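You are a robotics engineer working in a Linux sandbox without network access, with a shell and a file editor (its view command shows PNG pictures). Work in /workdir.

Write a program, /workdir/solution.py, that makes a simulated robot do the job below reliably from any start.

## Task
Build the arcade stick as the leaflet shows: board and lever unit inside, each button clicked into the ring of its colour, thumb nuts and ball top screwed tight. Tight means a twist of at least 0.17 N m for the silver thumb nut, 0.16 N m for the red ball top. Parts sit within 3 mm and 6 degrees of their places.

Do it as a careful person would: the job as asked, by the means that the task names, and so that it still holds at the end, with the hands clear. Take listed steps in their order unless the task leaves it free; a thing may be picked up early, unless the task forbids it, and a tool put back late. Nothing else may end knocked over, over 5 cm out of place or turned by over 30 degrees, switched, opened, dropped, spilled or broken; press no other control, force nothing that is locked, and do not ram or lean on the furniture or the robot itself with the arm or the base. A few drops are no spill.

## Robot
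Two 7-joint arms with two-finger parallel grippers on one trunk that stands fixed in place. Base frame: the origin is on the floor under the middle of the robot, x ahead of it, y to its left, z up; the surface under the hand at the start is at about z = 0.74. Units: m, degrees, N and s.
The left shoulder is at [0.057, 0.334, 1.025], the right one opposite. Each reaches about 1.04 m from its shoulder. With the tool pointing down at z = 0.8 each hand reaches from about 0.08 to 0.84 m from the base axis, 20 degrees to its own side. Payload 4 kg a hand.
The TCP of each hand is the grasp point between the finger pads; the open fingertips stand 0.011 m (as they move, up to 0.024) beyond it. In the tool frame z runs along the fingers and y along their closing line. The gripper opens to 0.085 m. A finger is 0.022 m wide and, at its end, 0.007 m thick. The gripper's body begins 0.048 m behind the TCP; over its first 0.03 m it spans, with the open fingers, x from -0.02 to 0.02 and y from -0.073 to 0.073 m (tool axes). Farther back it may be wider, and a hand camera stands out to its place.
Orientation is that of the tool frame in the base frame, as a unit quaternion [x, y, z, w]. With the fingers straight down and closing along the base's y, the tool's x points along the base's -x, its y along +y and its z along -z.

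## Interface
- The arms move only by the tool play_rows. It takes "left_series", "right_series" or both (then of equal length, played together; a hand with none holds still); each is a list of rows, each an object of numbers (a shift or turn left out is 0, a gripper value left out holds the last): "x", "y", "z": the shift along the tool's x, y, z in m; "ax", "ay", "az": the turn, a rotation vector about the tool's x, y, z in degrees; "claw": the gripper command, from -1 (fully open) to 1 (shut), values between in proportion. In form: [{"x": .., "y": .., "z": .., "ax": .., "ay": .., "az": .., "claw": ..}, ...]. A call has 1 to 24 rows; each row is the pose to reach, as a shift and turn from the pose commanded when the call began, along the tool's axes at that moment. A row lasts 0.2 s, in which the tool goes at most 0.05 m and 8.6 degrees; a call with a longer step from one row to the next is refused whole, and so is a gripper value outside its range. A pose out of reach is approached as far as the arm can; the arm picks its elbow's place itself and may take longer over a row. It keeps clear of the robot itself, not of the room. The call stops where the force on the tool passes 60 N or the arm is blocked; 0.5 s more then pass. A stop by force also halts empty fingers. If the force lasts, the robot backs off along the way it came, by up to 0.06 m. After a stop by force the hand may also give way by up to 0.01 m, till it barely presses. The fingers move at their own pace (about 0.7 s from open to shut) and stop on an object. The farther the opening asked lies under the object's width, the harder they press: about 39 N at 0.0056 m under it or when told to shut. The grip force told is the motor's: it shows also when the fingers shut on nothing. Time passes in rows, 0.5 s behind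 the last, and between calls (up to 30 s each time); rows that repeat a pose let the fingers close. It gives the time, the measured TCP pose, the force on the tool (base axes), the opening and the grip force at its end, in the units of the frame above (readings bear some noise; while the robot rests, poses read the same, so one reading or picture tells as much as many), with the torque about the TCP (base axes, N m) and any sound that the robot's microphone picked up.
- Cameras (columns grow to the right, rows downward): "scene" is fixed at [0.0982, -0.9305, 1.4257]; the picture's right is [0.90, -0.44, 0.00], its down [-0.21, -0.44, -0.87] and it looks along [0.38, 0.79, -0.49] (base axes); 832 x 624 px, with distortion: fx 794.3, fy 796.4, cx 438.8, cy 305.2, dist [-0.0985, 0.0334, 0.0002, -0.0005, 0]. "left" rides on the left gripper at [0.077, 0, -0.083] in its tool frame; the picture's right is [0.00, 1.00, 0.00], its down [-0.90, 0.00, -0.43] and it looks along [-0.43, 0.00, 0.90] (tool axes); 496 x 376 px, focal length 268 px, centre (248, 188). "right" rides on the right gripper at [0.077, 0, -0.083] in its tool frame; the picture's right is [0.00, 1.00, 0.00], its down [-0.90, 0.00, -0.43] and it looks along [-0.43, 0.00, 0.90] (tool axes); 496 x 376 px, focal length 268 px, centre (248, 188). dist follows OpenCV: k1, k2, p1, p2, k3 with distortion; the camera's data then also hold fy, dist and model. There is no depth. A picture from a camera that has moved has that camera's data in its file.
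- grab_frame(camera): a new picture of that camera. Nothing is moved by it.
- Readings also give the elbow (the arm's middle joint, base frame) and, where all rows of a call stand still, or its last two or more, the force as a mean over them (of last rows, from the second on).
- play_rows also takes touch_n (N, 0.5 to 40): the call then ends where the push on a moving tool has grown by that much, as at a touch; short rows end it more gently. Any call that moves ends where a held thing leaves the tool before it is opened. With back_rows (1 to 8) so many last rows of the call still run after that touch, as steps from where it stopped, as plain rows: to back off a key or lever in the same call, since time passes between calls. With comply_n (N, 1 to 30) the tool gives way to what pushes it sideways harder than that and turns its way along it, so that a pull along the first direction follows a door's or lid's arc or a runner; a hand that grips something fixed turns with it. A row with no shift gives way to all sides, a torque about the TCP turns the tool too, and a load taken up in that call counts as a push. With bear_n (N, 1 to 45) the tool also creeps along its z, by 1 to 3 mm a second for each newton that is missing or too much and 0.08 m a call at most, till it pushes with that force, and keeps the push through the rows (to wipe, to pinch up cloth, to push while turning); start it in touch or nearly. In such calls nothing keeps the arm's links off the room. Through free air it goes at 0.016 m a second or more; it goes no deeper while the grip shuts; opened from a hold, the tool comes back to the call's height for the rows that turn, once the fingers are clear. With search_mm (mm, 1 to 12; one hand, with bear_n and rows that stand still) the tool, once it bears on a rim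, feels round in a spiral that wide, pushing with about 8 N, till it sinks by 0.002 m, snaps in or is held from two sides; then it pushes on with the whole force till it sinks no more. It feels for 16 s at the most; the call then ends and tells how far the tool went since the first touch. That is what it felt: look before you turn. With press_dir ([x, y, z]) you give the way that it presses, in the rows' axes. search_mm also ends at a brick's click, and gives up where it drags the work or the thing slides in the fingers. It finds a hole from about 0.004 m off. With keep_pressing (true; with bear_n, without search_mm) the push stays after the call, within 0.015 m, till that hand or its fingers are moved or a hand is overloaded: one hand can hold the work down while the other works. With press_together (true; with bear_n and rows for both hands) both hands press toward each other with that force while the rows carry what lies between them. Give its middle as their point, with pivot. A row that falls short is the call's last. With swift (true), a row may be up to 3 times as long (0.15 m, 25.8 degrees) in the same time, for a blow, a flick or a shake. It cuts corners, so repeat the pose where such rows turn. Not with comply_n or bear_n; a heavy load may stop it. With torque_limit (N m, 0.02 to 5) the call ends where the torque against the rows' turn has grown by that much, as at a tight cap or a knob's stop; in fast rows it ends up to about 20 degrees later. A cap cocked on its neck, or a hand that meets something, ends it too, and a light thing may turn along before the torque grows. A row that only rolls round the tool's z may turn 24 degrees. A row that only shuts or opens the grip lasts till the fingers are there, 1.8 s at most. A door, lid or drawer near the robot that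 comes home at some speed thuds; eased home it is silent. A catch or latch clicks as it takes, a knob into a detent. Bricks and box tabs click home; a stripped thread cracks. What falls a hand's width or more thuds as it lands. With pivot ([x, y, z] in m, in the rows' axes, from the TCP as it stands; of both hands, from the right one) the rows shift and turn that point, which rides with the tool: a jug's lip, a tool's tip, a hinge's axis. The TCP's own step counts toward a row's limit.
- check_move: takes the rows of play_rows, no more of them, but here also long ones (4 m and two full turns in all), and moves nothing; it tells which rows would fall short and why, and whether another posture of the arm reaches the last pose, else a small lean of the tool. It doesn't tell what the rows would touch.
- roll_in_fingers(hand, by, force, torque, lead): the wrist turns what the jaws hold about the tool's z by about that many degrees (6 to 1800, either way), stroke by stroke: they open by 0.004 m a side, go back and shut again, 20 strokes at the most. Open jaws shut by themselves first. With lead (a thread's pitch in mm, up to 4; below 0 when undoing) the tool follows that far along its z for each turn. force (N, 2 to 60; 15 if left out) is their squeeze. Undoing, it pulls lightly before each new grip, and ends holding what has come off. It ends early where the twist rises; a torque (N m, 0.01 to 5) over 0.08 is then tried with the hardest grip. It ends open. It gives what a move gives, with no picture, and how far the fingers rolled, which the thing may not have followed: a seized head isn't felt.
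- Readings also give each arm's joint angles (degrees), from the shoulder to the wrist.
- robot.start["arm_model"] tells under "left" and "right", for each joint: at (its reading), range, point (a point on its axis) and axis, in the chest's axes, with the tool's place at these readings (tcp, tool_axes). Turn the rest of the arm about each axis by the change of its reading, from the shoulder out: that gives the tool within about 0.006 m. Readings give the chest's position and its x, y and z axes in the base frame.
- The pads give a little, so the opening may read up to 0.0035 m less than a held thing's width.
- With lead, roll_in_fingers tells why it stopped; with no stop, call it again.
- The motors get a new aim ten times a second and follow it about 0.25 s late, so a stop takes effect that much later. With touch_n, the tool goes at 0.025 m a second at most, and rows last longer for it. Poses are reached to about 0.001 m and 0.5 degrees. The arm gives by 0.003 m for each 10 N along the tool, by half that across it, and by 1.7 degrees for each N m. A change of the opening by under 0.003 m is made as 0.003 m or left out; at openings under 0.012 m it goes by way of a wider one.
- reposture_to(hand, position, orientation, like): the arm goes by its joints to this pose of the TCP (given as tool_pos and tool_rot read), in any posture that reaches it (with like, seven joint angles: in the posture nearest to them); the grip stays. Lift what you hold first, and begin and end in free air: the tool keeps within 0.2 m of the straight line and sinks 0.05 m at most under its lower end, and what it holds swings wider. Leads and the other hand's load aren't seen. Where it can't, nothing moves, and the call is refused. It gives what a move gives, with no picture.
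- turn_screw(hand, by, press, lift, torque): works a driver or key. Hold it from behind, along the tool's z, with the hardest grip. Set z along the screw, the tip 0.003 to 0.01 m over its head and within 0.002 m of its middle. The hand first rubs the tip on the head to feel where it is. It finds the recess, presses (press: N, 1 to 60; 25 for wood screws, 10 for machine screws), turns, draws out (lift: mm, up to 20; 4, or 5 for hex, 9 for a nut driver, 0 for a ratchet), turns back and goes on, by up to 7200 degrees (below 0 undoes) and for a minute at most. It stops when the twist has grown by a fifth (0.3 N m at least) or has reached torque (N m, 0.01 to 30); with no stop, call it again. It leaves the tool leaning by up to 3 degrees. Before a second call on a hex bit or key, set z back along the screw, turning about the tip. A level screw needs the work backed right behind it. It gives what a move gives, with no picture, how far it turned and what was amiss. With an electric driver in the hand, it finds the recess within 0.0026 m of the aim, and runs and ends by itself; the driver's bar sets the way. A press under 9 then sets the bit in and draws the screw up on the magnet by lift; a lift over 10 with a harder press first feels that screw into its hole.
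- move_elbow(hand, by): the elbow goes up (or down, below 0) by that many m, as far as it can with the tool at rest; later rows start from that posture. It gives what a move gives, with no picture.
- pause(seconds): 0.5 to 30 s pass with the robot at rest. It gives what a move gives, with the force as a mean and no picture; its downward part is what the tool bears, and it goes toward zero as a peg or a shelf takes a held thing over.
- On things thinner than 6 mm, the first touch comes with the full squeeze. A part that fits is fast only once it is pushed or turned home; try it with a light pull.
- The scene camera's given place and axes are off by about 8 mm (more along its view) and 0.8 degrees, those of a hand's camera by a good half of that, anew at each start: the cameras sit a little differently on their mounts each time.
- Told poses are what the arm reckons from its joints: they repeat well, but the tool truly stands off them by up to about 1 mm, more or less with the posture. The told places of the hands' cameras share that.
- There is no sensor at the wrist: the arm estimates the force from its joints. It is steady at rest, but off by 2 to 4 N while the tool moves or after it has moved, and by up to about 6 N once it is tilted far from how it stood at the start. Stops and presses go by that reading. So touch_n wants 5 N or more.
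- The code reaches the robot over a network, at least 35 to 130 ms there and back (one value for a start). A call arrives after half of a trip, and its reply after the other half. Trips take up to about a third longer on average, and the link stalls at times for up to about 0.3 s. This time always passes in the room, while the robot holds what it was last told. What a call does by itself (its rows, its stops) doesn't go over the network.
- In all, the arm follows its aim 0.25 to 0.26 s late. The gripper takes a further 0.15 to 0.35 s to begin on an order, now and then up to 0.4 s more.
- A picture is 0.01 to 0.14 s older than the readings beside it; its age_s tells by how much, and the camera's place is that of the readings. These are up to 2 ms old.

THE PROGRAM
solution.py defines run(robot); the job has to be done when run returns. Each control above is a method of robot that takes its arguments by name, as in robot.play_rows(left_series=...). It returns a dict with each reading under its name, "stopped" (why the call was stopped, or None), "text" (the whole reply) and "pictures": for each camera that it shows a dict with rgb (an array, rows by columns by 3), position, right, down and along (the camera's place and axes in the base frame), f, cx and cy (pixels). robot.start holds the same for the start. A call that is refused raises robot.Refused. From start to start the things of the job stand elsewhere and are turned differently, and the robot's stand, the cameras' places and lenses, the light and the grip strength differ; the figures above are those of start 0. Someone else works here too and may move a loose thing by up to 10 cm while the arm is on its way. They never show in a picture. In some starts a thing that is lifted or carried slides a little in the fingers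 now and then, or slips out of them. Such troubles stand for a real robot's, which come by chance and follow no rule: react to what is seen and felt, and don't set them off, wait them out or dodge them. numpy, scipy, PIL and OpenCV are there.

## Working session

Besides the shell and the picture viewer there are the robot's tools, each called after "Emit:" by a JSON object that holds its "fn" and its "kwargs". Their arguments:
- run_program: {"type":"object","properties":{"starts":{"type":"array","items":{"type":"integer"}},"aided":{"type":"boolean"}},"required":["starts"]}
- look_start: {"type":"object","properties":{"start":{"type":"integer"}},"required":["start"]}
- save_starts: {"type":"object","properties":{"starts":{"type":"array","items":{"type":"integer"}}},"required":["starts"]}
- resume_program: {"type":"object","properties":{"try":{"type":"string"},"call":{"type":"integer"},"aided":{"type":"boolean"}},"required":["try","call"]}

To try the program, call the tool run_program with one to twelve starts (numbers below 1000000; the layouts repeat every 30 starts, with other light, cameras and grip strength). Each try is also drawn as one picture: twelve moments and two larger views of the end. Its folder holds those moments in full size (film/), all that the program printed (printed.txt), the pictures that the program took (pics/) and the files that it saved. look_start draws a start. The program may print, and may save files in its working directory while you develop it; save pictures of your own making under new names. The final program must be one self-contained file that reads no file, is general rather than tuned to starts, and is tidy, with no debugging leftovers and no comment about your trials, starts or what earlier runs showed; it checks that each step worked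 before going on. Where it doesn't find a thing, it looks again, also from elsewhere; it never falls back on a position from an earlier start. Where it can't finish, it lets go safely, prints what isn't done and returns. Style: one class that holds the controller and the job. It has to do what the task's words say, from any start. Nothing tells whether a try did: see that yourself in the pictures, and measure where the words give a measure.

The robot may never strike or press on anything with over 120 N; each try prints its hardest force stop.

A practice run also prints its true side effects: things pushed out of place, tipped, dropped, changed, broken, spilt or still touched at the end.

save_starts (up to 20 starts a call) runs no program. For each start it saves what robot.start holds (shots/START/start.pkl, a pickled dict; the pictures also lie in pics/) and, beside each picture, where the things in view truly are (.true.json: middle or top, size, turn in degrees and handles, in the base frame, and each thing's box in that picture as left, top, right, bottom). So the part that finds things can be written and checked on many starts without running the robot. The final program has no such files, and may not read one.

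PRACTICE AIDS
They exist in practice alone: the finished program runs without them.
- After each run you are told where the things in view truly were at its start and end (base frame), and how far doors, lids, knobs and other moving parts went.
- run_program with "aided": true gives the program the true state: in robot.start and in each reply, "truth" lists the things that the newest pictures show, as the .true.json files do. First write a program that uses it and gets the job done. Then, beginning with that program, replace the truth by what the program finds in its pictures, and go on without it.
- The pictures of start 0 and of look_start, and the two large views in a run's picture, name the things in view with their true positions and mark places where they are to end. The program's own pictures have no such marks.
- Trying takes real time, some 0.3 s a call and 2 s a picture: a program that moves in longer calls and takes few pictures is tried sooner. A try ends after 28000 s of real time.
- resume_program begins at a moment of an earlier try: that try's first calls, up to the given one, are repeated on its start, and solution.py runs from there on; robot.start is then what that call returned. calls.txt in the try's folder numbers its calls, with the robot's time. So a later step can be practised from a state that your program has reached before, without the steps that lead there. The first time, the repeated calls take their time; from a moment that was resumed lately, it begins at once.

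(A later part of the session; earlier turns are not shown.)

```bash
cd /workdir && cat src/parts/c_class.py | head -c 29000
```

```text
# ---------------------------------------------------------------------------- the controller and the job


class Builder:
    """Works with one hand at a time. Whatever goes wrong raises RuntimeError, and the step is tried again."""

    def __init__(self, robot):
        self.robot, self.readings = robot, dict(robot.start)
        self.hand = "left"
        self.aim = self.tool()
        self.mount = dict.fromkeys(SHOULDER, np.eye(4))
        self.table_tone = dict.fromkeys(SHOULDER, np.zeros(3))
        self.things = []
        self.table_top = self.workplace = self.held = self.sought = None
        self.heard_snap, self.knocks = False, 0

    # ------------------------------------------------------------------------ moving

    def reading(self, name):
        return np.array(self.readings[f"{self.hand}_{name}"])

    def tool(self):
        return frame(1000 * self.reading("tool_pos"), Rotation.from_quat(self.reading("tool_rot")).as_matrix())

    def opening(self):
        return 1000 * self.reading("gripper_width")

    def twist(self):
        return self.reading("ft_torque")[2]

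    def play(self, steps, opening=None, **options):
        """Plays steps, each a shift and a turn from the present aim, and tells whether the last was reached."""
        claw = {} if opening is None else {"claw": float(np.clip(1 - 2 * opening / FULL_OPENING, -1, 1))}
        rows = [dict(zip(("x", "y", "z", "ax", "ay", "az"), step), **claw)
                for step in np.divide(steps, (1000, 1000, 1000, 1, 1, 1)).tolist()]
        self.readings.update(self.robot.play_rows(**{f"{self.hand}_series": rows}, **options))
        self.heard_snap |= "snap" in self.readings["text"]
        self.aim = self.aim @ frame(steps[-1][:3], turn(steps[-1][3:]))
        miss = inv(self.aim) @ self.tool()
        reached = not self.readings["stopped"] and norm(origin(miss)) < 12 and norm(turn_of(miss)) < 4
        if not reached or "bear_n" in options:
            self.aim = self.tool()
        if self.held and self.opening() < self.held.grip.width - 4:
            part, self.held = self.held.part, None
            self.miss(part, "slipped out of the fingers")
        return reached

    def follow(self, poses, opening=None, **options):
        for first in range(0, len(poses), 21):
            steps = [inv(self.aim) @ pose for pose in poses[first:first + 21]]
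            if not self.play([(*origin(step), *turn_of(step)) for step in steps], opening, **options):
                return False
        return True

    def line(self, start, goal, step):
        """Poses along a straight way, on which the wrist rolls the way round that its joint allows."""
        joint = self.reading("joint angles")[6] * (1 if self.hand == "right" else -1)
        roll = winding(self.hand, goal) - joint - wrap(winding(self.hand, start) - joint)
        roll += wrap(yaw_of(goal) - yaw_of(start) - roll)
        lean = turn_of(inv(upright((0, 0, 0), roll) @ start) @ goal)
        shift = origin(goal) - origin(start)
        count = 1 + int(max(norm(shift) / step, np.hypot(roll, norm(lean)) / 8.2))
        return [frame(origin(start) + share * shift, turn([0, 0, share * roll]) @ start[:3, :3] @ turn(share * lean))
                for share in np.arange(1, count + 1) / count]

    def move(self, goal, step=30, **options):
        return self.follow(self.line(self.aim, goal, step), **options)

    def rise(self, height):
        self.move(within_reach(self.hand, raised(self.aim, height)))

    def travel(self, goal, opening=None):
        """Goes up as far as the hand and its load need to clear everything, then across, then down."""
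        goal = within_reach(self.hand, goal)
        points = surroundings(hand_faces(self.opening()) + finger_faces(opening or 0))[0]
        if self.held:
            outline = np.vstack(self.held.part.shape.solids) * (1, 1, 0)
            points = np.vstack([points, placed(self.held.pose, surroundings([outline])[0])])
        relief, height = self.relief(), max(self.aim[2, 3], goal[2, 3])
        for pose in [self.aim, *self.line(self.aim, goal, MARGIN)]:
            under = placed(pose, points)
            ground = np.maximum(on_map(relief, under), TABLE + 35)
            height = max(height, pose[2, 3] + MARGIN + (ground - under[:, 2]).max())
        if height > self.aim[2, 3] + 3:
            self.rise(height - self.aim[2, 3])
        drop = height - goal[2, 3]
        above, *down = [within_reach(self.hand, raised(goal, up)) for up in np.linspace(drop, 0, int(drop / 30) + 2)]
        across = [within_reach(self.hand, pose) for pose in self.line(self.aim, above, 38)]
        if not self.follow(across + down + [goal], opening):
            self.knocks += bool(self.readings["stopped"])
            raise (RuntimeError if self.knocks < 2 else LookupError)(f"the {self.hand} hand was held up on its way")
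        miss = inv(self.aim) @ self.tool()
        self.aim = self.aim @ frame(0.3 * origin(miss), turn(0.3 * turn_of(miss)))

    def set_fingers(self, opening):
        self.play([(0,) * 6], opening)

    def roll(self, angle, pitch=0.0, **options):
        """Rolls the wrist, clockwise seen from above, and follows a thread of that pitch."""
        shares = np.linspace(0, 1, int(abs(angle) / 24) + 2)[1:]
        return self.play(np.outer(shares, (0, 0, pitch * angle / 360, 0, 0, angle)), **options)

    def straighten_arm(self, place):
        """Gives the arm its plain posture, straight ahead with the elbow up, then takes the hand over a place."""
        ahead = pointing_down(placed(SHOULDER[self.hand], (440, 0, 25)), 180)
        self.travel(ahead, FULL_OPENING)
        self.readings.update(self.robot.reposture_to(hand=self.hand, position=(origin(ahead) / 1000).tolist(),
                                                     orientation=[1, 0, 0, 0], like=PLAIN_POSTURE))
        self.aim = self.tool()
        self.travel(unwound(self.hand, frame((*place[:2, 3], TABLE + 230))))

    def switch_to(self, hand):
        self.hand = hand
        self.aim = self.tool()

    def use(self, hand):
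        if hand != self.hand:
            self.travel(PARKED[self.hand])
            self.switch_to(hand)

    # ------------------------------------------------------------------------ looking

    def look(self):
        self.readings.update(self.robot.grab_frame(camera=self.hand))
        picture = self.readings["pictures"][self.hand]
        axes = Rotation.from_matrix(np.transpose([picture[axis] for axis in ("right", "down", "along")])).as_matrix()
        return self.calibrated(SimpleNamespace(
            rgb=picture["rgb"], image=cv2.GaussianBlur(picture["rgb"].astype(np.float32), (0, 0), 0.7),
            told=frame(1000 * np.array(picture["position"]), axes), focal=picture["f"],
            centre=np.array([picture["cx"], picture["cy"]]) - 0.5, tool=self.tool(), opening=self.opening()))

    def calibrated(self, view):
        """The view with the camera's true place, the colours, and the pixels that the hand leaves clear."""
        view = changed(view, camera=view.told @ self.mount[self.hand],
                       masks=colour_masks(view.rgb, self.table_tone[self.hand]))
        clear = np.zeros(view.rgb.shape[:2], np.uint8)
        clear[1:-43, 1:-1] = 1
        for face in finger_faces(view.opening):
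            fill(clear, project(view, placed(view.tool, np.vstack([face, face - (0, 0, 30)]))), 0)
        return changed(view, clear=cv2.erode(clear, np.ones((7, 7), np.uint8)))

    def look_from(self, poses):
        views = []
        for pose in poses:
            self.travel(pose, FULL_OPENING)
            views.append(self.look())
        return views

    def look_around(self, place, height):
        """Views of a place from three sides."""
        above = within_reach(self.hand, pointing_down((*place[:2, 3], TABLE + height), 0))
        return self.look_from([unwound(self.hand, above, roll) for roll in (-100, 0, 100)])

    def survey(self, hand, roll=0):
        self.use(hand)
        return self.look_from([pose @ upright((0, 0, 0), roll if hand == "right" else -roll) for pose in SURVEY[hand]])

    def known(self, kind):
        return max((each for each in self.things if each.kind == kind), key=lambda each: each.fitted, default=None)

    def loose(self, *kinds):
        return [each for each in self.things if each.kind in kinds and not each.fitted]

    def wanted(self, kind):
        """How many parts of that kind are still to be fitted."""
        return sum(step[0] == kind for step in LEAFLET) - sum(each.kind == kind and each.fitted for each in self.things)

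    def lacking(self, kind):
        return sum(part.quality > 0 for part in self.loose(kind)) < self.wanted(kind)

    def base(self):
        """The thing by which the assembly is located: the case, or the panel once it covers the case."""
        panel = self.known("panel")
        return panel if panel.fitted else self.known("case")

    def relief(self, part=None):
        """The map of heights without the part that is held or to be taken."""
        part = self.held.part if self.held else part
        return relief_of([each for each in self.things if each is not part])

    def update(self, moved, pose):
        """Notes a thing's pose; what is fitted together moves together."""
        change = pose @ inv(moved.pose)
        for each in self.things:
            if each is moved or each.fitted and moved.fitted:
                each.pose = change @ each.pose

    def miss(self, part, how):
        """Gives up on where a thing is, so that it is looked for again."""
        part.quality, self.sought = 0, part.kind
        if part.kind in ROUND:
            self.things = [each for each in self.things if each is not part]
        raise RuntimeError(f"the {part.kind} {how}")

    def note_large(self, views):
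        for kind in ("panel", "case", "board", "lever"):
            known = self.known(kind)
            if known and known.quality:
                continue
            fitted = known and known.fitted
            others = [each for each in self.things if each is not known and not (fitted and each.fitted)]
            foot = known.pose[2, 3] if fitted else TABLE + MODELS[kind].foot
            fit = find_large([without(view, others) for view in views], kind, foot)
            if fit and known:
                self.update(known, fit.pose)
                known.quality = fit.support
            elif fit:
                self.things.append(thing(kind, fit.pose, fit.support))

    def note_round(self, view):
        """Brings the loose round parts up to date, and returns those that the view shows."""
        shown, others = [], [each for each in self.things if each.fallen or each.kind not in (*ROUND, "spool")]
        for part in find_round(without(view, others)):
            rival = next((other for other in self.loose(*ROUND) if overlap(part, other)), None)
            if not rival:
                self.things.append(part)
            elif rival.kind == part.kind:
                rival.pose, rival.quality = part.pose, min(rival.quality + part.quality, 1.5)
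            elif rival.quality > part.quality:
                rival.quality -= part.quality
            else:
                vars(rival).update(vars(part))
            shown.append(rival or part)
        return shown

    def note_fallen(self, kind, views):
        """Looks for a lost part that may lie any way and on anything, and examines the likeliest spots from close."""
        part = kind not in ROUND and self.known(kind) or thing(kind, frame())
        shape, relief = part.shape, self.relief(part)
        others = self.loose("board", "lever", "leaflet") + [each for each in self.things if each.kind in ROUND]
        others = [each for each in others if each is not part]
        views = [confined(without(view, others), self.table_top) for view in views]
        fits = [fit_fallen(views, shape, spot, relief) for spot in likely_spots(views, shape, relief)]
        for pose in [fit.pose for fit in sorted(fits, key=evidence, reverse=True)[:3] if evidence(fit) > 0]:
            views = [without(view, others) for view in self.look_around(pose, pose[2, 3] - TABLE + 110)]
            fit = fit_fallen(views, shape, pose, relief)
            if fit.seen > 90 and fit.support > 0.68:
                part.pose, part.fallen = settled(views, shape, fit, relief)
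                part.quality = 2
                self.things = [each for each in self.things if each is not part] + [part]
                return

    def take_stock(self, views):
        if self.lacking(self.sought):
            self.note_fallen(self.sought, views)
        self.note_large(views)
        for view in views:
            self.note_round(view)

    def find(self, kind):
        """The next loose part of that kind; where none is known, both hands search the table from other sides."""
        searches = [(hand, roll) for roll in (0, 170, 85) for hand in ("left", "right")]
        while not any(part.quality for part in self.loose(kind)):
            if not searches:
                raise LookupError(f"no {kind} is to be seen")
            self.sought = kind
            self.take_stock(self.survey(*searches.pop(0)))
        surest = sorted(self.loose(kind), key=lambda part: -part.quality)[:self.wanted(kind)]
        return min(surest, key=lambda part: (not part.fallen, apart(part.pose, SHOULDER["left"])))

    def confirm(self, each, view, freedom):
        """Corrects a thing's pose from a close view."""
        small = each.kind in ROUND
        fit = fit_edges([view], each.shape, each.pose, freedom, self.relief(each if small or each.fallen else None),
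                        NEAR if small else FAR)
        if fit.seen < 15 or fit.support < (0.4 if small else 0.5):
            self.miss(each, "is not where it was")
        self.update(each, fit.pose)

    def measure_hold(self):
        """Finds how the part sits in the fingers, and returns the view."""
        held, view = self.held, self.look()
        freedom, reaches = ((2, 2, 0, 0, 0, 0), NEAR) if held.part.kind in ROUND else ((2, 1, 1, 1, 3, 1), MIDDLING)
        fit = fit_edges([changed(view, camera=inv(view.tool) @ view.camera)], held.part.shape, held.pose, freedom,
                        None, reaches)
        if fit.support < 0.4:
            raise RuntimeError(f"the {held.part.kind} sits askew in the fingers")
        held.pose = fit.pose
        return view

    def check_hold(self):
        """Follows a large part that has slid in the fingers; a round part has to sit as it did. Returns the view."""
        held, before = self.held, self.held.pose
        view = self.measure_hold()
        if held.part.kind in ROUND:
            if apart(held.pose, before) > 1.5:
                raise RuntimeError(f"the {held.part.kind} slid in the fingers")
            held.pose = (held.pose + before) / 2
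        return view

    # ------------------------------------------------------------------------ handling

    def choose(self, hand, options, part):
        """Of options with a tool pose, an opening and a cost, the workable one that leaves the hand most room."""
        relief, hands, scored = self.relief(part), {}, []
        for option in options:
            tool = option.tool
            if not workable(hand, tool) or abs(tool[2, 1]) > 0.6:
                continue
            if option.opening not in hands:
                hands[option.opening] = surroundings(hand_faces(option.opening))
            points, gaps = hands[option.opening]
            points = placed(tool, points)
            touched = gaps[on_map(relief, points) > points[:, 2]]
            room = touched.min(initial=MARGIN)
            effort = (max(stretch(hand, raised(tool, 30)) - EASY_REACH, 0) / 5 + 30 * abs(tool[2, 1])
                      + abs(winding(hand, tool) - winding(hand, self.aim)) / 150)
            if room > 0:
                scored.append((room - len(touched) / 200 - effort - option.cost, option))
        return max(scored, key=lambda pair: pair[0], default=(0, None))[1]

    def grasp_for(self, hand, part, leans, grips=None):
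        """The best way to take a part, or None; leans are those of the hand against the part, best first."""
        small, grips = part.kind in ROUND, grips or part.shape.grips
        narrow = [changed(grip, opening=(grip.opening + grip.width) / 2, cost=grip.cost + 6) for grip in grips]
        floor = on_map(relief_of([self.known("panel")]), origin(part.pose)) if small and part.fallen else TABLE
        options = [SimpleNamespace(tool=gripping(part.pose, grip, yaw, lean, floor), opening=grip.opening,
                                   cost=grip.cost + 2.5 * rank, grip=grip, lean=lean)
                   for grip in grips + narrow * part.fallen for rank, lean in enumerate(leans)
                   for yaw in range(0, 360, 10 if small else 360)]
        return self.choose(hand, options, part)

    def close_on(self, part, grip):
        self.set_fingers(0)
        if abs(self.opening() - grip.width) > 3:
            self.set_fingers(grip.opening)
            self.miss(part, "did not come between the fingers as it should")

    def take_hold(self, part, leans, grips=None):
        """Looks at the part from high and from close above, then closes the fingers on it."""
        kind = part.kind
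        for height in (100, 35):
            grasp = self.grasp_for(self.hand, part, leans, grips)
            if not grasp:
                raise RuntimeError(f"there is no room to take the {kind}")
            self.travel(backed_off(grasp.tool, height), grasp.opening)
            view, relative = self.look(), inv(part.pose) @ grasp.tool
            if kind in ROUND and height == 100 and not part.fallen:
                part.quality = 0
                if not any(each is part for each in self.note_round(view)):
                    self.miss(part, "is not where it was")
                if part.kind != kind:
                    raise RuntimeError(f"what seemed a {kind} is a {part.kind}")
            else:
                self.confirm(part, view, (4, 4, 0, 0, 0, 0 if kind in ROUND else 2))
            if kind == "board" and height == 100:
                part.pose = right_way_round(view, part.pose, self.relief(part))
        tool = part.pose @ relative
        self.move(within_reach(self.hand, backed_off(tool, 28)))
        if not self.move(tool, 5, touch_n=8):
            self.miss(part, "could not be reached, as the fingers met something")
        self.close_on(part, grasp.grip)
        self.held = SimpleNamespace(part=part, grip=grasp.grip, lean=grasp.lean, pose=inv(self.tool()) @ part.pose)
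        if kind in ROUND and on_map(self.relief(), placed(tool, (44, 0, -30))) > part.pose[2, 3] + 30:
            self.rise(45)
        self.measure_hold()
        if kind != "panel" and not self.known("panel").fitted and part.pose[2, 3] < TABLE + REST_HEIGHT:
            self.draw_out()

    def draw_out(self):
        """Draws the held part along the table by the shortest way, till nothing overhangs it."""
        part = self.held.part
        outline = placed(part.pose, edges(part.shape.solids[0])[:, :3])
        if on_map(room_in(relief_of([self.known("panel")]) == TABLE), outline).min() < 5:
            room = room_in(self.relief() == TABLE)
            shifts = np.vstack([circle(length, 2) for length in range(5, 80, 5)])
            shift = max(shifts, key=lambda shift: min(on_map(room, outline + shift).min(), 8))
            self.move(shifted(self.aim, shift), 5, touch_n=8)
            part.pose = shifted(part.pose, shift * (1, 1, 0))

    def let_go(self, pose):
        held, self.held = self.held, None
        self.update(held.part, pose)
        self.set_fingers(held.grip.opening - 5)
        self.rise(40)

    def placing(self, place):
        """The turn and lift over a place with which the hand has room to let go of its part there, or None.

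        The camera is best on the side of the assembly's middle, where it sees most of it.
        """
        options = []
        for yaw, lift in product(range(0, 360, self.held.part.shape.symmetry or 10), (0, 2, 4)):
            spin = upright((0, 0, lift), yaw)
            tool = place @ spin @ inv(self.held.pose)
            cost = 3 * lift + np.clip(apart(tool @ frame((77, 0, 0)), self.base().pose), 140, 200) / 20
            options.append(SimpleNamespace(tool=tool, opening=self.held.grip.opening - 5, cost=cost, spin=spin))
        return self.choose(self.hand, options, self.held.part)

    def set_down(self, places):
        """Sets the held part down at the first of these places that leaves the hand room."""
        for place in places:
            option = self.placing(raised(place, 1))
            if option:
                place = place @ upright((0, 0, 0), yaw_of(option.spin))
                tool = place @ inv(self.held.pose)
                self.travel(raised(tool, 40))
                self.move(raised(tool, 0.7), 5, touch_n=7)
                return self.let_go(place)
        raise RuntimeError(f"there is no room to set the {self.held.part.kind} down")

    def free_spots(self, near):
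        """Roomy places on the table, best first, that both the left hand and the hand at work reach with ease."""
        taken = np.maximum(self.relief(), relief_of([thing("case", self.workplace)])) > TABLE
        spots = block(*(MAP_CORNER[k] + np.arange(0, MAP_SIZE[k], 5) for k in (0, 1)), [TABLE])
        room = on_map(room_in(self.table_top & ~taken), spots) - size_of(self.held.part.shape)
        score = np.minimum(room, 38) - norm(spots - origin(near), axis=1) / 30 - 1000 * (room < 10)
        for hand in ("left", self.hand):
            score -= np.maximum(norm((spots - origin(SHOULDER[hand]))[:, :2], axis=1) + 15 - EASY_REACH, 0)
        return [frame(spot) for spot in spots[np.argsort(-score)[:3000:30]]]

    def set_aside(self):
        """Sets the held part down on a free spot; a toppled one is tipped up as far as the hand can lean."""
        held, part = self.held, self.held.part
        if toppled(part):
            tool = pointing_down((0, 0, 0), 0, 0 if held.grip.roll else np.clip(held.lean, -30, 60))
            hull = placed(tool @ held.pose, np.vstack([part.shape.hull, (0, 0, 0)]))
            held.pose = inv(tool) @ frame((*hull.mean(axis=0)[:2], hull[:, 2].min()))
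        self.set_down(self.free_spots(part.pose))
        if abs(lean_of(self.aim)) > 20:
            self.straighten_arm(part.pose)
        if part.fallen:
            self.miss(part, "had fallen and was set down anew")

    def put_back(self):
        part = self.held.part
        if part.fallen and part.kind != "panel":
            self.set_aside()
        else:
            self.set_down([part.pose])

    def bring_over(self, part):
        """Moves a round part to a free spot with the nearer hand; one that lies hemmed in is taken by its ends."""
        self.use(min(SHOULDER, key=lambda hand: apart(part.pose, SHOULDER[hand])))
        length, any_lean = part.shape.hull[:, 2].max(), sorted(range(-165, 195, 5), key=lambda lean: abs(lean - 15))
        if not toppled(part):
            self.take_hold(part, range(0, 36, 5))
        elif self.grasp_for(self.hand, part, any_lean):
            self.take_hold(part, any_lean)
        else:
            self.take_hold(part, [90], [grip(length - 1, length / 2, 5, roll=90)])
        self.set_aside()

    def turn_over(self, board):
        """Passes a board that lies upside down from the left hand to the right, which sets it down right way up."""
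        grips = [grip(45, 6, 4, x, yaw=yaw) for x in (-14, 14, -28, 28) for yaw in (0, 180)]
        self.use("left")
        self.take_hold(board, [180], grips)
        self.travel(pointing_down((480, 50, 960), 90))
        self.travel(pointing_down((480, 0, 960), 90, 90))
        self.measure_hold()
        first, self.held = self.held, None
        board.pose = self.tool() @ first.pose
        second = grip(45, 6, 4, -14 * np.sign(first.grip.point[0]), yaw=first.grip.yaw + 180)
        tool = gripping(board.pose, second)
        self.switch_to("right")
        self.travel(tool @ frame((0, 0, -80)), second.opening)
        self.move(tool, 10)
        self.set_fingers(0)
        self.switch_to("left")
        self.set_fingers(second.opening)
        self.move(self.aim @ frame((0, 0, -150)))
        self.straighten_arm(PARKED["left"])
        self.use("right")
        self.held = changed(first, grip=second, pose=inv(self.tool()) @ board.pose)
        self.set_down([spot @ upright((0, 0, 0), yaw) for spot in self.free_spots(board.pose) for yaw in (0, 90, 180)])
        board.fallen = False
        self.straighten_arm(PARKED["right"])

    def slide_panel(self, shift, grips):
        """Slides the panel by its holes, and the case along with it once it is on."""
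        panel = self.known("panel")
        self.use("left")
        self.take_hold(panel, [0], grips)
        self.move(shifted(self.aim, shift * (1, 1, 0)), 4)
        self.let_go(shifted(panel.pose, (origin(self.tool() @ self.held.pose) - origin(panel.pose)) * (1, 1, 0)))
        self.travel(raised(self.aim, 60), FULL_OPENING)
        self.confirm(panel, self.look(), (5, 5, 0, 0, 0, 3))

    def uncover(self, part):
        """Slides the panel away from a part that it overhangs, by two holes that stay between the bars of its rest."""
        rest, panel = self.known("rest").pose, self.find("panel")
        end = np.sign(origin(inv(rest) @ part.pose)[0])
        deep, shallow = panel.shape.grips
        holes = changed(deep, depth=6, point=(31, 0.5, 2.5) if end > 0 else deep.point)
        self.slide_panel(placed(rest, (-55 * end, 0, 0)) - origin(panel.pose), [holes, shallow])
        self.take_stock(self.look_around(rest @ frame((130 * end, 0, 0)), 150))

    def fetch(self, kind):
        part = self.find(kind)
        leans = range(0, part.shape.lean + 1, 5)
        if toppled(part) or kind in ROUND and not self.grasp_for("left", part, leans):
            self.bring_over(part)
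        elif tilt_of(part.pose) > 90:
            self.turn_over(part)
        self.use("left")
        self.take_hold(part, leans)
        return part

    # ------------------------------------------------------------------------ fitting

    def ease_in(self, tool, depth, sway):
        """Lowers the held part to the tool pose; that depth before it, a spiral feels for the entry."""
        self.move(raised(tool, depth + 15))
        if not self.move(raised(tool, depth - 1), 4, touch_n=8):
            return False
        count = int(18 * sway)
        spiral = [shifted(tool, placed(upright((0, 0, depth - 1 - 1.5 * k / count), 57 * k),
                                       (sway * np.sin(np.pi * k / count), 0, 0))) for k in range(1, count + 1)]
        self.follow(spiral, touch_n=7)
        return self.move(raised(self.aim, tool[2, 3] - self.aim[2, 3]), 3, touch_n=7)

    def pull_clear(self, depth):
        """Draws the held part out with a light pull; a part that has caught in its place is left there."""
        start = self.aim
        clear = self.move(raised(start, depth + 5), 5, touch_n=10)
        if not clear:
            self.move(start, 3, touch_n=7)
        return clear

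    def insert(self, carrier, offset):
        """Brings the held part into its place on the carrier, down to where it can be let go or screwed."""
        held, shape = self.held, self.held.part.shape
        option = self.placing(carrier.pose @ raised(frame(offset), shape.release))
        if not option:
            raise RuntimeError(f"there is no room to fit the {held.part.kind}")
        place = raised(frame(offset), shape.release) @ option.spin
        depth = shape.entry - shape.release - option.spin[2, 3]
        for aside in [(0, 0, 0), *circle(0.8, 0, count=4)[[0, 2, 1, 3]]]:
            self.travel(raised(carrier.pose @ place @ inv(held.pose), depth + 42))
            view = self.check_hold()
            if held.part.kind != "panel":
                view = without(view, [changed(held.part, pose=view.tool @ held.pose)])
                self.confirm(self.base(), view, (2, 2, 0.3, 0, 0, 0.5))
            reached = self.ease_in(shifted(carrier.pose @ place @ inv(held.pose), aside), depth, shape.sway)
            if held.part.kind not in ROUND:
                self.measure_hold()
            outline = placed(inv(carrier.pose @ place) @ self.tool() @ held.pose, shape.solids[0] * (1, 1, 0))
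            if outline[:, 2].max() < (depth - 2 if reached else 2) or not self.pull_clear(depth):
                return
        self.miss(self.base(), f"does not take the {held.part.kind}")

    def check_seat(self, part, seat):
        """Looks whether a part that was let go lies in its seat."""
        self.travel(raised(self.aim, 40), FULL_OPENING)
        view = self.look()
        fit = fit_edges([view], part.shape, seat, (2, 2, 2, 3, 3, 2), self.relief(), FAR)
        error = inv(seat) @ fit.pose
        if fit.support <
```

```bash
cd /workdir && cat src/parts/c_class.py | tail -c +28700; echo -------; tail -n 8 src/parts/a_geometry.py; head -n 62 src/parts/b_vision.py
```

```text
      """Looks whether a part that was let go lies in its seat."""
        self.travel(raised(self.aim, 40), FULL_OPENING)
        view = self.look()
        fit = fit_edges([view], part.shape, seat, (2, 2, 2, 3, 3, 2), self.relief(), FAR)
        error = inv(seat) @ fit.pose
        if fit.support < 0.5:
            self.miss(part, "is not in its seat")
        if norm(origin(error)) > 2.5 or norm(turn_of(error)) > 2.5:
            part.pose, part.fallen = fit.pose, True
            raise RuntimeError(f"the {part.kind} is not down in its seat")
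        part.pose = upright((*fit.pose[:2, 3], seat[2, 3]), yaw_of(fit.pose))

    def place(self, kind, carrier, offset):
        """Fetches a part and fits it; a threaded one that has caught on its stud already is only screwed on."""
        self.heard_snap = False
        part = self.fetch(kind)
        if not part.shape.pitch or apart(part.pose, carrier.pose @ frame(offset)) > 2:
            self.insert(carrier, offset)
        seat = upright(placed(carrier.pose, offset), yaw_of(self.aim @ self.held.pose))
        if part.shape.pitch:
            part.pose, self.held = seat, None
            self.screw_tight(part)
        else:
            self.let_go(seat)
        if kind not in ROUND:
            self.check_seat(part, seat)
        part.fitted, part.fallen = True, False
        return part

    def screw_tight(self, part):
        """Turns the part down stroke by stroke till it binds, then on in small steps till the twist is ample."""
        grip, pitch = part.shape.grips[0], part.shape.pitch
        slack, idle, sunk = grip.width + 8, [], 0.0
        for _ in range(24):
            before = winding(self.hand, self.aim)
            free = self.roll(before + 155, pitch, torque_limit=0.35)
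            sunk += (before - winding(self.hand, self.aim)) * pitch / 360
            seated = not free and sunk > LEAST_THREAD
            self.set_fingers(slack)
            idle.append(self.twist())
            self.roll(-min(155 - winding(self.hand, self.aim), 110 if seated else 360))
            idle.append(self.twist())
            self.close_on(part, grip)
            surplus = 0
            for _ in range(12 if seated else 0):
                self.roll(8)
                surplus = max(0, surplus + self.twist() - np.mean(idle) - TIGHT)
                if surplus > 0.45:
                    self.set_fingers(slack)
                    self.rise(40)
                    return
        raise LookupError(f"the {part.kind} does not get tight")

    def click_in(self, button):
        """Presses the button with the shut fingers till it is heard to snap home."""
        over = pointing_down(placed(button.pose, (0, 0, 34 + tip_reach(0))), yaw_of(self.aim))
        for force in (35, 45, 45):
            self.travel(over, 0)
            self.play([(0,) * 6] * 8, bear_n=force)
            self.move(raised(over, 20))
            if self.heard_snap:
                return
        raise LookupError(f"the {button.kind} does not click in")

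    def draw_case_near(self):
        """Slides the case to the workplace, where every stud is in reach, after clearing the way."""
        case = self.known("case")
        way = apart(case.pose, self.workplace)
        if way < 8:
            return
        for part in self.loose(*ROUND):
            now, then = (norm(np.maximum(abs(origin(inv(pose) @ part.pose))[:2] - (140, 95), 0))
                         for pose in (case.pose, self.workplace))
            if then < min(now, 28) and part.kind != "washer":
                self.bring_over(part)
        self.slide_panel((origin(self.workplace) - origin(case.pose)) * (way + 5) / way, MODELS["panel"].grips[:1])

    # ------------------------------------------------------------------------ the job

    def calibrate(self, hand):
        """Surveys the hand's side of the table, and learns from it the colour cast and the place of its camera."""
        views = self.survey(hand)
        self.table_tone[hand], self.mount[hand] = table_tone_of(views), mount_from_pads(views)
        return [self.calibrated(view) for view in views]

    def calibrate_on_panel(self, views):
        """Finds the panel, and from three views of it how the left camera is turned on its mount."""
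        shape = MODELS["panel"]
        for roll in (170, 85, 0):
            for _, pose in match_patches(views, shape, TABLE + shape.foot, 0.2)[:1]:
                views = views + self.look_around(pose, 125)
                fit = fit_edges(views, shape, pose, (5, 5, 0, 0, 0, 2), None, (12, 8, *MIDDLING), (2, 2, 2, 1, 1, 1))
                if fit.support > 0.8:
                    self.mount["left"] = self.mount["left"] @ fit.mount
                    self.things += [thing("panel", fit.pose, fit.support), thing("rest", raised(fit.pose, -shape.foot))]
                    return [self.calibrated(view) for view in views]
            views = self.survey("left", roll)
        raise LookupError("no panel is to be seen")

    def get_bearings(self):
        for hand in ("right", "left"):
            self.switch_to(hand)
            if self.reading("joint angles")[1] < 0:  # a shoulder that is bent over backward soon meets its limit
                self.straighten_arm(self.aim)
        right = self.calibrate("right")
        left = self.calibrate_on_panel(self.calibrate("left"))
        self.note_large(left)
        for roll in (170, 85):
            if not self.known("case"):
                self.note_large(self.survey("left", roll))
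        case = self.known("case")
        if not case:
            raise LookupError("no case is to be seen")
        views = [without(view, self.things) for view in right + left]
        matches = match_patches(views, MODELS["leaflet"], TABLE, 0.55, cell=5)
        self.things += [thing("leaflet", pose) for _, pose in matches if abs(yaw_of(pose)) < 45][:1]
        table = np.uint8((from_above(views, "table", TABLE, 1) > 0) | (self.relief() > TABLE))
        self.table_top = cv2.morphologyEx(cv2.medianBlur(table, 9), cv2.MORPH_CLOSE, np.ones((61, 61), np.uint8)) > 0
        for view in views:
            self.note_round(view)
        self.things.append(thing("spool", frame((*self.find("washer").pose[:2, 3], TABLE))))
        stud = max((case.pose @ frame((*stud, 0)) for stud in STUDS), key=lambda pose: apart(pose, SHOULDER["left"]))
        far = apart(stud, SHOULDER["left"])
        haul = max(0, min(far - 685, 45), far - 712)
        self.workplace = shifted(case.pose, (origin(SHOULDER["left"]) - origin(stud)) * (1, 1, 0) * haul / far)

    def persist(self, action, *arguments):
        """Does an action; after trouble it puts back what is held, looks around and does it again."""
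        scene = None
        for _ in range(10):
            try:
                if self.held:
                    self.put_back()
                if scene is not None:
                    self.take_stock(self.look_around(scene, 200))
                return action(*arguments)
            except RuntimeError as trouble:
                print(f"Trying again: {trouble}.")
                scene = self.tool()
        raise LookupError("the trouble does not pass")

    def do_step(self, kind, carrier, offset):
        if kind == "board":
            board = self.known("board")
            if not board or not self.grasp_for("left", board, [0]):
                self.persist(self.uncover, board or self.known("case"))
        part = self.persist(self.place, kind, self.known(carrier), offset)
        if kind.endswith("button"):
            self.persist(self.click_in, part)
        elif kind == "panel":
            self.persist(self.draw_case_near)

    def withdraw(self):
        """Puts back what is held, or else lowers it where it is; then lets go and takes the hand clear."""
        with suppress(RuntimeError, LookupError, self.robot.Refused):
            if self.held:
                self.put_back()
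        with suppress(RuntimeError, LookupError, self.robot.Refused):
            if self.held:
                self.move(raised(self.aim, TABLE - self.aim[2, 3]), 5, touch_n=7)
                self.held = None
            self.set_fingers(self.opening() + 8)
            self.travel(PARKED[self.hand])

    def build(self):
        steps = list(LEAFLET)
        try:
            self.get_bearings()
            while steps:
                self.do_step(*steps[0])
                del steps[0]
            print("The arcade stick is built.")
        except (RuntimeError, LookupError, self.robot.Refused) as trouble:
            print(f"Stopped: {trouble}. Not done: {', '.join(step[0] for step in steps)}.")
        self.withdraw()


def run(robot):
    Builder(robot).build()
-------
    for outline in sorted(outlines, key=lambda outline: outline[:, 2].max()):
        fill(relief, outline[:, :2] - MAP_CORNER, outline[:, 2].max())
    return relief


def room_in(free):
    """For each cell of a map the distance to the nearest that is not free."""
    return cv2.distanceTransform(np.uint8(free), cv2.DIST_L2, 5)

# ---------------------------------------------------------------------------- pictures

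NEAR, MIDDLING, FAR = (4, 3, 2, 1.5), (6, 4, 3, 2, 1.5), (11, 8, 5, 3, 2, 1.5)  # pixels searched, round by round


def tones(rgb):
    """Per pixel the logarithms of red over green, green over blue and brightness."""
    logs = np.log(cv2.GaussianBlur(rgb.astype(np.float32), (0, 0), 0.8) + 4)
    return np.stack([logs[..., 0] - logs[..., 1], logs[..., 1] - logs[..., 2], logs.max(axis=2)], -1)


def table_tone_of(views):
    pixels = np.vstack([tones(view.rgb)[view.rgb.max(axis=2) < 250] for view in views])
    warmth = pixels[:, 0] + pixels[:, 1]
    return np.median(pixels[(warmth > 0.25) & (warmth < 0.9) & (pixels[:, 2] > 4.6)], axis=0)


def colour_masks(rgb, table_tone):
    """Which pixels show each colour, with the oak of the table as the white balance."""
    red, yellow, light = np.moveaxis(tones(rgb) - table_tone + (0.13, 0.29, 0), -1, 0)
    strength, hue = np.hypot(red, yellow), np.degrees(np.arctan2(yellow, red))

    def coloured(middle, spread, least):
        return (abs(wrap(hue - middle)) < spread) & (strength > least) & (light > -1.9)

    return {"table": (abs(red - 0.11) < 0.09) & (abs(yellow - 0.29) < 0.12) & (light > -1.2),
            "wood": coloured(56, 12, 0.35) & (red > 0.2), "red": coloured(3, 24, 0.3), "yellow": coloured(88, 16, 0.5),
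            "green": coloured(148, 28, 0.25), "blue": coloured(228, 22, 0.3), "purple": coloured(285, 35, 0.14),
            "pale": (strength < 0.15) & (light > -0.8), "dark": (strength < 0.2) & (light < -0.3) | (light < -1.3)}


def project(view, points):
    local = placed(inv(view.camera), points)
    return local[..., :2] / np.maximum(local[..., 2:], 1.0) * view.focal + view.centre


def sample(image, pixels):
    pixels = pixels.astype(np.float32)
    return cv2.remap(image, pixels[..., 0], pixels[..., 1], cv2.INTER_CUBIC, borderMode=cv2.BORDER_REPLICATE)


def fill(image, outline, value):
    hull = cv2.convexHull(np.clip(np.round(outline[:, :2] * 8), -1e5, 1e5).astype(np.int32))
    cv2.fillConvexPoly(image, hull, float(value), shift=3)


def lookup(image, points):
    """The values of an image at the nearest pixels, 0 outside it."""
    cells = np.round(points[..., :2]).astype(int)
    inside = np.clip(cells, 0, np.array(image.shape[::-1]) - 1)
    return image[inside[..., 1], inside[..., 0]] * (cells == inside).all(axis=-1)


def on_map(image, points):
    return lookup(image, points[..., :2] - MAP_CORNER)


def without(view, things):
    """The view with these things blanked out."""
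    clear = view.clear.copy()
    for each in things:
```

```bash
cd /workdir && cat dev/lib.py dev/ed.py dev/show.py dev/t34.py; cat mk.sh lg; cat dev/tail.py
```

```text
import sys,glob,pickle,time; sys.path.insert(0,'/workdir/dev')
import view as VW
exec(open('/workdir/src/parts/a_geometry.py').read()+open('/workdir/src/parts/b_vision.py').read())
np.set_printoptions(linewidth=200,suppress=True,precision=2)
def mkview(s,mount=np.eye(4)):
    h=s['cam']; R=Rotation.from_matrix(np.array([s['right'],s['down'],s['along']]).T).as_matrix(); told=frame(1000*np.array(s['position']),R)
    v=SimpleNamespace(rgb=s['rgb'],image=cv2.GaussianBlur(s['rgb'].astype(np.float32),(0,0),.7),told=told,camera=told@mount,focal=s['f'],centre=np.array([s['cx'],s['cy']])-.5,tag=s['tag'],hand=h,
       tool=frame(1000*np.array(s['st'][h+'_tool_pos']),Rotation.from_quat(s['st'][h+'_tool_rot']).as_matrix()),opening=1000*s['st'][h+'_gripper_width'])
    v.clear=np.zeros(s['rgb'].shape[:2],np.uint8); v.clear[1:333,1:-1]=1
    for f in finger_faces(v.opening): fill(v.clear,project(v,placed(v.tool,np.vstack([f,f-(0,0,30)]))),0)
    v.clear=cv2.erode(v.clear,np.ones((7,7),np.uint8))
    return v
def tone(vs):
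    F=np.concatenate([tones(v.rgb)[v.rgb.max(2)<250] for v in vs]); m=(F[:,0]+F[:,1]>.25)&(F[:,0]+F[:,1]<.9)&(F[:,2]>4.6); return np.median(F[m],0)
def truths(S):
    T={}
    for s in S:
        for t in s['st']['truth']: T[(t['name'],*t['centre'])]=t
    return list(T.values())
def draw(v,items,sc=2):
    im=cv2.resize(v.rgb[...,::-1],None,fx=sc,fy=sc,interpolation=cv2.INTER_CUBIC)
    for shape,pose in items:
        sh=MODELS[shape] if isinstance(shape,str) else shape; P=expected_edges(v,sh,pose)[0]
        if not len(P): P=placed(pose,np.vstack([edges(o)[:,:3] for o in sh.solids]))
        for u in project(v,P):
            if abs(u).max()<2000: cv2.circle(im,(int(round((u[0]+.5)*sc-.5)),int(round((u[1]+.5)*sc-.5))),1 if sc>1.5 else 0,(255,255,0),-1)
    return im
def load(d):
    S=pickle.load(open(d+'/shots.pkl','rb')); V=[]
    for h in('left','right'):
        sv=[mkview(s) for s in S if s['cam']==h and s['tag']=='survey']; v=sv[0]; tn=tone(sv)
        v.image=np.minimum(np.max([x.image for x in sv],0),127); v.clear[:]=1
        r=fit_edges([v],pads_model(v.opening),v.tool,(0,)*6,mount_freedom=(5,5,8,0,0,0),reaches=(24,20,16,10,6,4,3,2,2))
        for s in S:
            if s['cam']==h: v=mkview(s,r.mount); v.masks=colour_masks(v.rgb,tn); V.append(v)
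    return V,truths(S)
def get(run,n):
    n=min(calls(run),key=lambda c:abs(c-n))
    d=pickle.load(open(glob.glob(f'/workdir/runs/{run}/v/{n:04d}.pkl')[0],'rb')); rgb=cv2.imdecode(d['png'],1); st=d['state']
    v=SimpleNamespace(**d['view'],rgb=rgb,image=cv2.GaussianBlur(rgb.astype(np.float32),(0,0),.7),masks=colour_masks(rgb,st['table_tone'][st['hand']]),stack=d['stack'],n=n,truth=d['truth'],run=run)
    v.clear=np.zeros(rgb.shape[:2],np.uint8); v.clear[1:333,1:-1]=1
    for f in finger_faces(v.opening): fill(v.clear,project(v,placed(v.tool,np.vstack([f,f-(0,0,30)]))),0)
    v.clear=cv2.erode(v.clear,np.ones((7,7),np.uint8))
    v.things=[SimpleNamespace(**t,shape=MODELS[t['kind']]) for t in st['things']]; v.held=st['held'] and SimpleNamespace(**{**st['held'],'part':v.things[st['held']['part']]})
    return v
def calls(run): return [int(f[-8:-4]) for f in sorted(glob.glob(f'/workdir/runs/{run}/v/*.pkl'))]
def overlay(v,sc=1,bare=False):
    it=[(t.shape,v.tool@v.held.pose if v.held and t is v.held.part else t.pose) for t in v.things if t.kind not in('leaflet','rest','spool')]
    im=draw(v,[] if bare else it,sc); cv2.putText(im,f'{v.run[-5:]} {v.n} {v.stack[-30:]}',(3,12),0,.4,(255,0,255),1); return im
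F={k:f'/workdir/src/parts/{n}.py' for k,n in dict(a='a_geometry',b='b_vision',c='c_class').items()}
def rep(k,old,new):
    s=open(F[k]).read(); assert s.count(old)==1,(s.count(old),old[:80]); open(F[k],'w').write(s.replace(old,new))
def fn(k,name,new):
    "replace a whole def by name"
    import re
    s=open(F[k]).read(); m=re.search(rf'^( *)def {name}\(',s,re.M); ind=m.group(1)
    e=re.compile(rf'\n\n+(?= {{0,{len(ind)}}}\S)').search(s,m.end()); end=e.start() if e else len(s.rstrip())
    open(F[k],'w').write(s[:m.start()]+new.strip('\n')+s[end:] if new.strip() else s[:m.start()]+s[e.end():])
# show.py scale cols run:n,n,n ...   (suffix b = no overlay)
exec(open('/workdir/dev/lib.py').read())
sc=float(sys.argv[1]); ims=[]
for a in sys.argv[3:]:
    r,ns=a.split(':'); r=r if 'start' in r else r.replace('_','_start')
    ims+=[overlay(get(r,int(n.rstrip('b'))),sc,n.endswith('b')) for n in ns.split(',')]
VW.sheet(ims,int(sys.argv[2]),1,'/workdir/v/a.png')
exec(open('/workdir/dev/lib.py').read())
import os
R={}
for d in sorted(glob.glob('/workdir/runs/0[234]*_start*/v')):
    run=d.split('/')[-2]; s=int(run[9:]); cs=calls(run)
    if s in R or len(cs)<8 or cs[0]>8: continue
    def sat(ns): return np.mean([ (cv2.imdecode(pickle.load(open(f'{d}/{n:04d}.pkl','rb'))['png'],1)[:250,:,1]>=250).mean() for n in ns])
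    R[s]=(round(sat(cs[3:8]),2),round(sat(cs[:3]),2))
print(len(R)); print(sorted(((float(v[0]),float(v[1]),k) for k,v in R.items()),reverse=True)[:14]); print(sorted(((float(v[1]),k) for k,v in R.items()),reverse=True)[:8])
#!/bin/bash
# mk.sh final | mk.sh dev "extra python"
cd /workdir; cat src/parts/a_geometry.py > /tmp/s.py; echo >> /tmp/s.py; cat src/parts/b_vision.py src/parts/c_class.py >> /tmp/s.py
if [ "$1" = dev ]; then cat dev/tail.py >> /tmp/s.py; echo "$2" >> /tmp/s.py; fi
python -m py_compile /tmp/s.py && cp /tmp/s.py solution.py; wc -l solution.py
#!/bin/bash
# lg run from to [grep]
awk -v a=$2 -v b=$3 '$1>=a && $1<=b' /workdir/runs/${1/_/_start}/log.txt | grep -v fit_fallen | sed 's/place\///; s/fetch\///; s/  */ /g; s/\[ /[/g; s/ \]/]/g; s/insert\/ease_in/ease/; s/take_hold/take/; s/hold_has_kept/held/; s/set_fingers/fing/; s/screw_tight/screw/; s/ r \[-\?0\. -\?0\. -\?0\.\]//' | grep -E "${4:-.}" | cut -c1-${W:-170}


# ---- dev tail
import sys as _sys, pickle as _pickle, time as _time, os as _os, traceback as _tb
np.set_printoptions(linewidth=200,suppress=True,precision=2)
class _Proxy:
    def __init__(s,r,n=0): s._r=r; s.n=n; s.start=r.start; s.Refused=r.Refused
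    def __getattr__(s,k):
        f=getattr(s._r,k)
        def g(**kw):
            s.n+=1
            try: return f(**kw)
            except Exception as e: _log('EXC',k,repr(e)); raise
        return g
_B=None; _LOG=None
def _log(*a): print(f"{_B.robot.n} {_B.readings['time']:.0f}s",*a,file=_LOG,flush=True)
def _stack():
    f=_sys._getframe(2); out=[]
    while f and f.f_code.co_name not in('persist','build','run'):
        if f.f_code.co_name not in('follow','play','<genexpr>','do_step'): out.append(f.f_code.co_name)
        f=f.f_back
    return '/'.join(out[::-1])
_fit_edges=fit_edges
def fit_edges(views,shape,pose,*a,**k):
    r=_fit_edges(views,shape,pose,*a,**k); st=_stack()
    if 'find_' not in st: _log('  FIT',st,'d',origin(r.pose)-origin(pose),'r',turn_of(r.pose@inv(pose)),'at',origin(r.pose),f'yaw {yaw_of(r.pose):.2f} n {r.seen} sup {r.support:.2f}',*(('mount',origin(r.mount),turn_of(r.mount)) if origin(r.mount).any() else ()))
    return r
_print=print
def print(*a,**k):
    if 'file' not in k: _log('PRINT',*a); _print(f"[{_B.robot.n} {_B.readings['time']:.0f}s]",*a)
    else: _print(*a,**k)
class Dev(Builder):
    def play(s,steps,opening=None,**o):
        goal=s.aim@frame(steps[-1][:3],turn(steps[-1][3:]))
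        try: return super().play(steps,opening,**o)
        finally:
            t=s.tool(); heard=[l for l in s.readings['text'].split('\n') if 'heard' in l]
            _log(s.hand[0],_stack(),len(steps),np.round(origin(t),1),f'y{yaw_of(t):.0f} l{180-tilt_of(t):.0f} e',np.round(origin(t)-origin(goal),1),'F',s.reading('force'),'Tz',s.reading('ft_torque')[2],f"w{s.opening():.1f} g{s.reading('gripper_force'):.0f} J{s.reading('joint angles')[6]:.0f}",*heard,*([(t['yaw'],t['centre'][2]) for t in s.readings.get('truth') or [] if ('nut' in t['name'] or 'ball' in t['name']) and norm(np.array(t['centre'][:2])*1000-s.tool()[:2,3])<5] if 'screw' in _stack() else []),*(['STOP',s.readings['stopped']] if s.readings['stopped'] else []))
    def wanted(s,kind): return super().wanted(kind) if STEPS is None else sum(x[0]==kind for x in _ALL)-sum(t.kind==kind and t.fitted for t in s.things)
    def look(s):
        v=super().look(); n=s.robot.n
        _pickle.dump(dict(png=cv2.imencode('.png',v.rgb)[1],view={k:x for k,x in vars(v).items() if k not in('rgb','image','masks','clear')},state=s.state(False),stack=_stack(),truth=s.readings.get('truth')),open(f'v/{n:04d}.pkl','wb'))
        return v
    def state(s,full=True):
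        d={k:v for k,v in vars(s).items() if k not in('robot','readings','things','held','table_top')}
        d['things']=[{k:v for k,v in vars(t).items() if k!='shape'} for t in s.things]
        d['held']=s.held and {**vars(s.held),'part':[t is s.held.part for t in s.things].index(True)}
        if full: d['table_top']=s.table_top; d['readings']={k:v for k,v in s.readings.items() if k!='pictures'}
        return d
    def restore(s,d):
        vars(s).update(d); s.things=[SimpleNamespace(**t,shape=MODELS[t['kind']]) for t in d['things']]
        if d['held']: s.held=SimpleNamespace(**{**d['held'],'part':s.things[d['held']['part']]})
    def do_step(s,*step):
        k=_ALL.index(step); _log('STEP',k,*step,f'real {_time.time()-_T0:.0f}'); _pickle.dump((s.robot.n,s.state()),open(f'step{k}.pkl','wb'))
        super().do_step(*step)
        if step[0] in ('nut','cover','washer','ball'): s.travel(raised(s.aim,10),FULL_OPENING); s.look()
_ALL=list(LEAFLET); _T0=_time.time(); STEPS=None; RESUME=None
def run(robot):
    global _B,_LOG
    _LOG=open('log.txt','w'); _os.makedirs('v',exist_ok=True)
    if STEPS is not None: LEAFLET[:]=[_ALL[k] for k in STEPS]
    if RESUME:
        n,d=_pickle.load(open(f'/workdir/runs/{RESUME[0]}/step{RESUME[1]}.pkl','rb'))
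        _B=Dev.__new__(Dev); _B.robot=_Proxy(robot,n); _B.restore(d); _B.get_bearings=lambda:None; LEAFLET[:]=[x for x in LEAFLET if _ALL.index(x)>=RESUME[1]]
    else: _B=Dev(_Proxy(robot))
    try: _B.build()
    except Exception: _log(_tb.format_exc()); _print(_tb.format_exc()[-500:])
    _log('END',f'real {_time.time()-_T0:.0f}')
```

```bash
cd /workdir && python dev/show.py 1 3 040_219:320,320b,338b 040_217:381,381b,406b; ./lg 040_224 0 2000 'PRINT|STEP'
```

```text
24 43s STEP 0 board case (48, 14, 15) real 90
68 117s STEP 1 lever case (-78, -8, 10.3) real 156
90 147s STEP 2 panel case (0, 0, 51.6) real 188
101 161s PRINT Trying again: the panel slipped out of the fingers.
166 275s STEP 3 nut panel (-123, 78, 5.4) real 319
177 289s PRINT Trying again: the nut sits askew in the fingers.
198 322s PRINT Trying again: the nut slipped out of the fingers.
232 400s PRINT Trying again: the nut had fallen and was set down anew.
263 463s PRINT Trying again: the nut had fallen and was set down anew.
350 645s STEP 4 nut panel (123, 78, 5.4) real 820
405 787s STEP 5 nut panel (123, -78, 5.4) real 1057
462 913s STEP 6 nut panel (-123, -78, 5.4) real 1274
519 1042s STEP 7 white button panel (-8, 68, -15.0) real 1502
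539 1069s STEP 8 white button panel (31, 68, -15.0) real 1529
576 1129s STEP 9 red button panel (-8, 6, -15.0) real 1591
596 1155s STEP 10 yellow button panel (31, 20, -15.0) real 1624
616 1181s STEP 11 green button panel (70, 20, -15.0) real 1653
636 1209s STEP 12 blue button panel (109, 16, -15.0) real 1687
656 1239s STEP 13 red button panel (-8, -33, -15.0) real 1721
676 1266s STEP 14 yellow button panel (31, -19, -15.0) real 1754
696 1294s STEP 15 green button panel (70, -19, -15.0) real 1784
733 1356s STEP 16 blue button panel (109, -23, -15.0) real 1847
763 1410s PRINT Trying again: the blue button slid in the fingers.
776 1437s PRINT Trying again: the blue button is not where it was.
794 1476s PRINT Trying again: the blue button is not where it was.
812 1514s PRINT Trying again: the blue button is not where it was.
830 1553s PRINT Trying again: the blue button is not where it was.
848 1592s PRINT Trying again: the blue button is not where it was.
868 1634s PRINT Trying again: the blue button is not where it was.
910 1702s STEP 17 cover panel (-78, -8, 0) real 2146
931 1734s STEP 18 washer cover (0, 0, 5.0) real 2193
951 1762s STEP 19 ball cover (0, 0, 29) real 2243
1001 1870s PRINT The arcade stick is built.
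```

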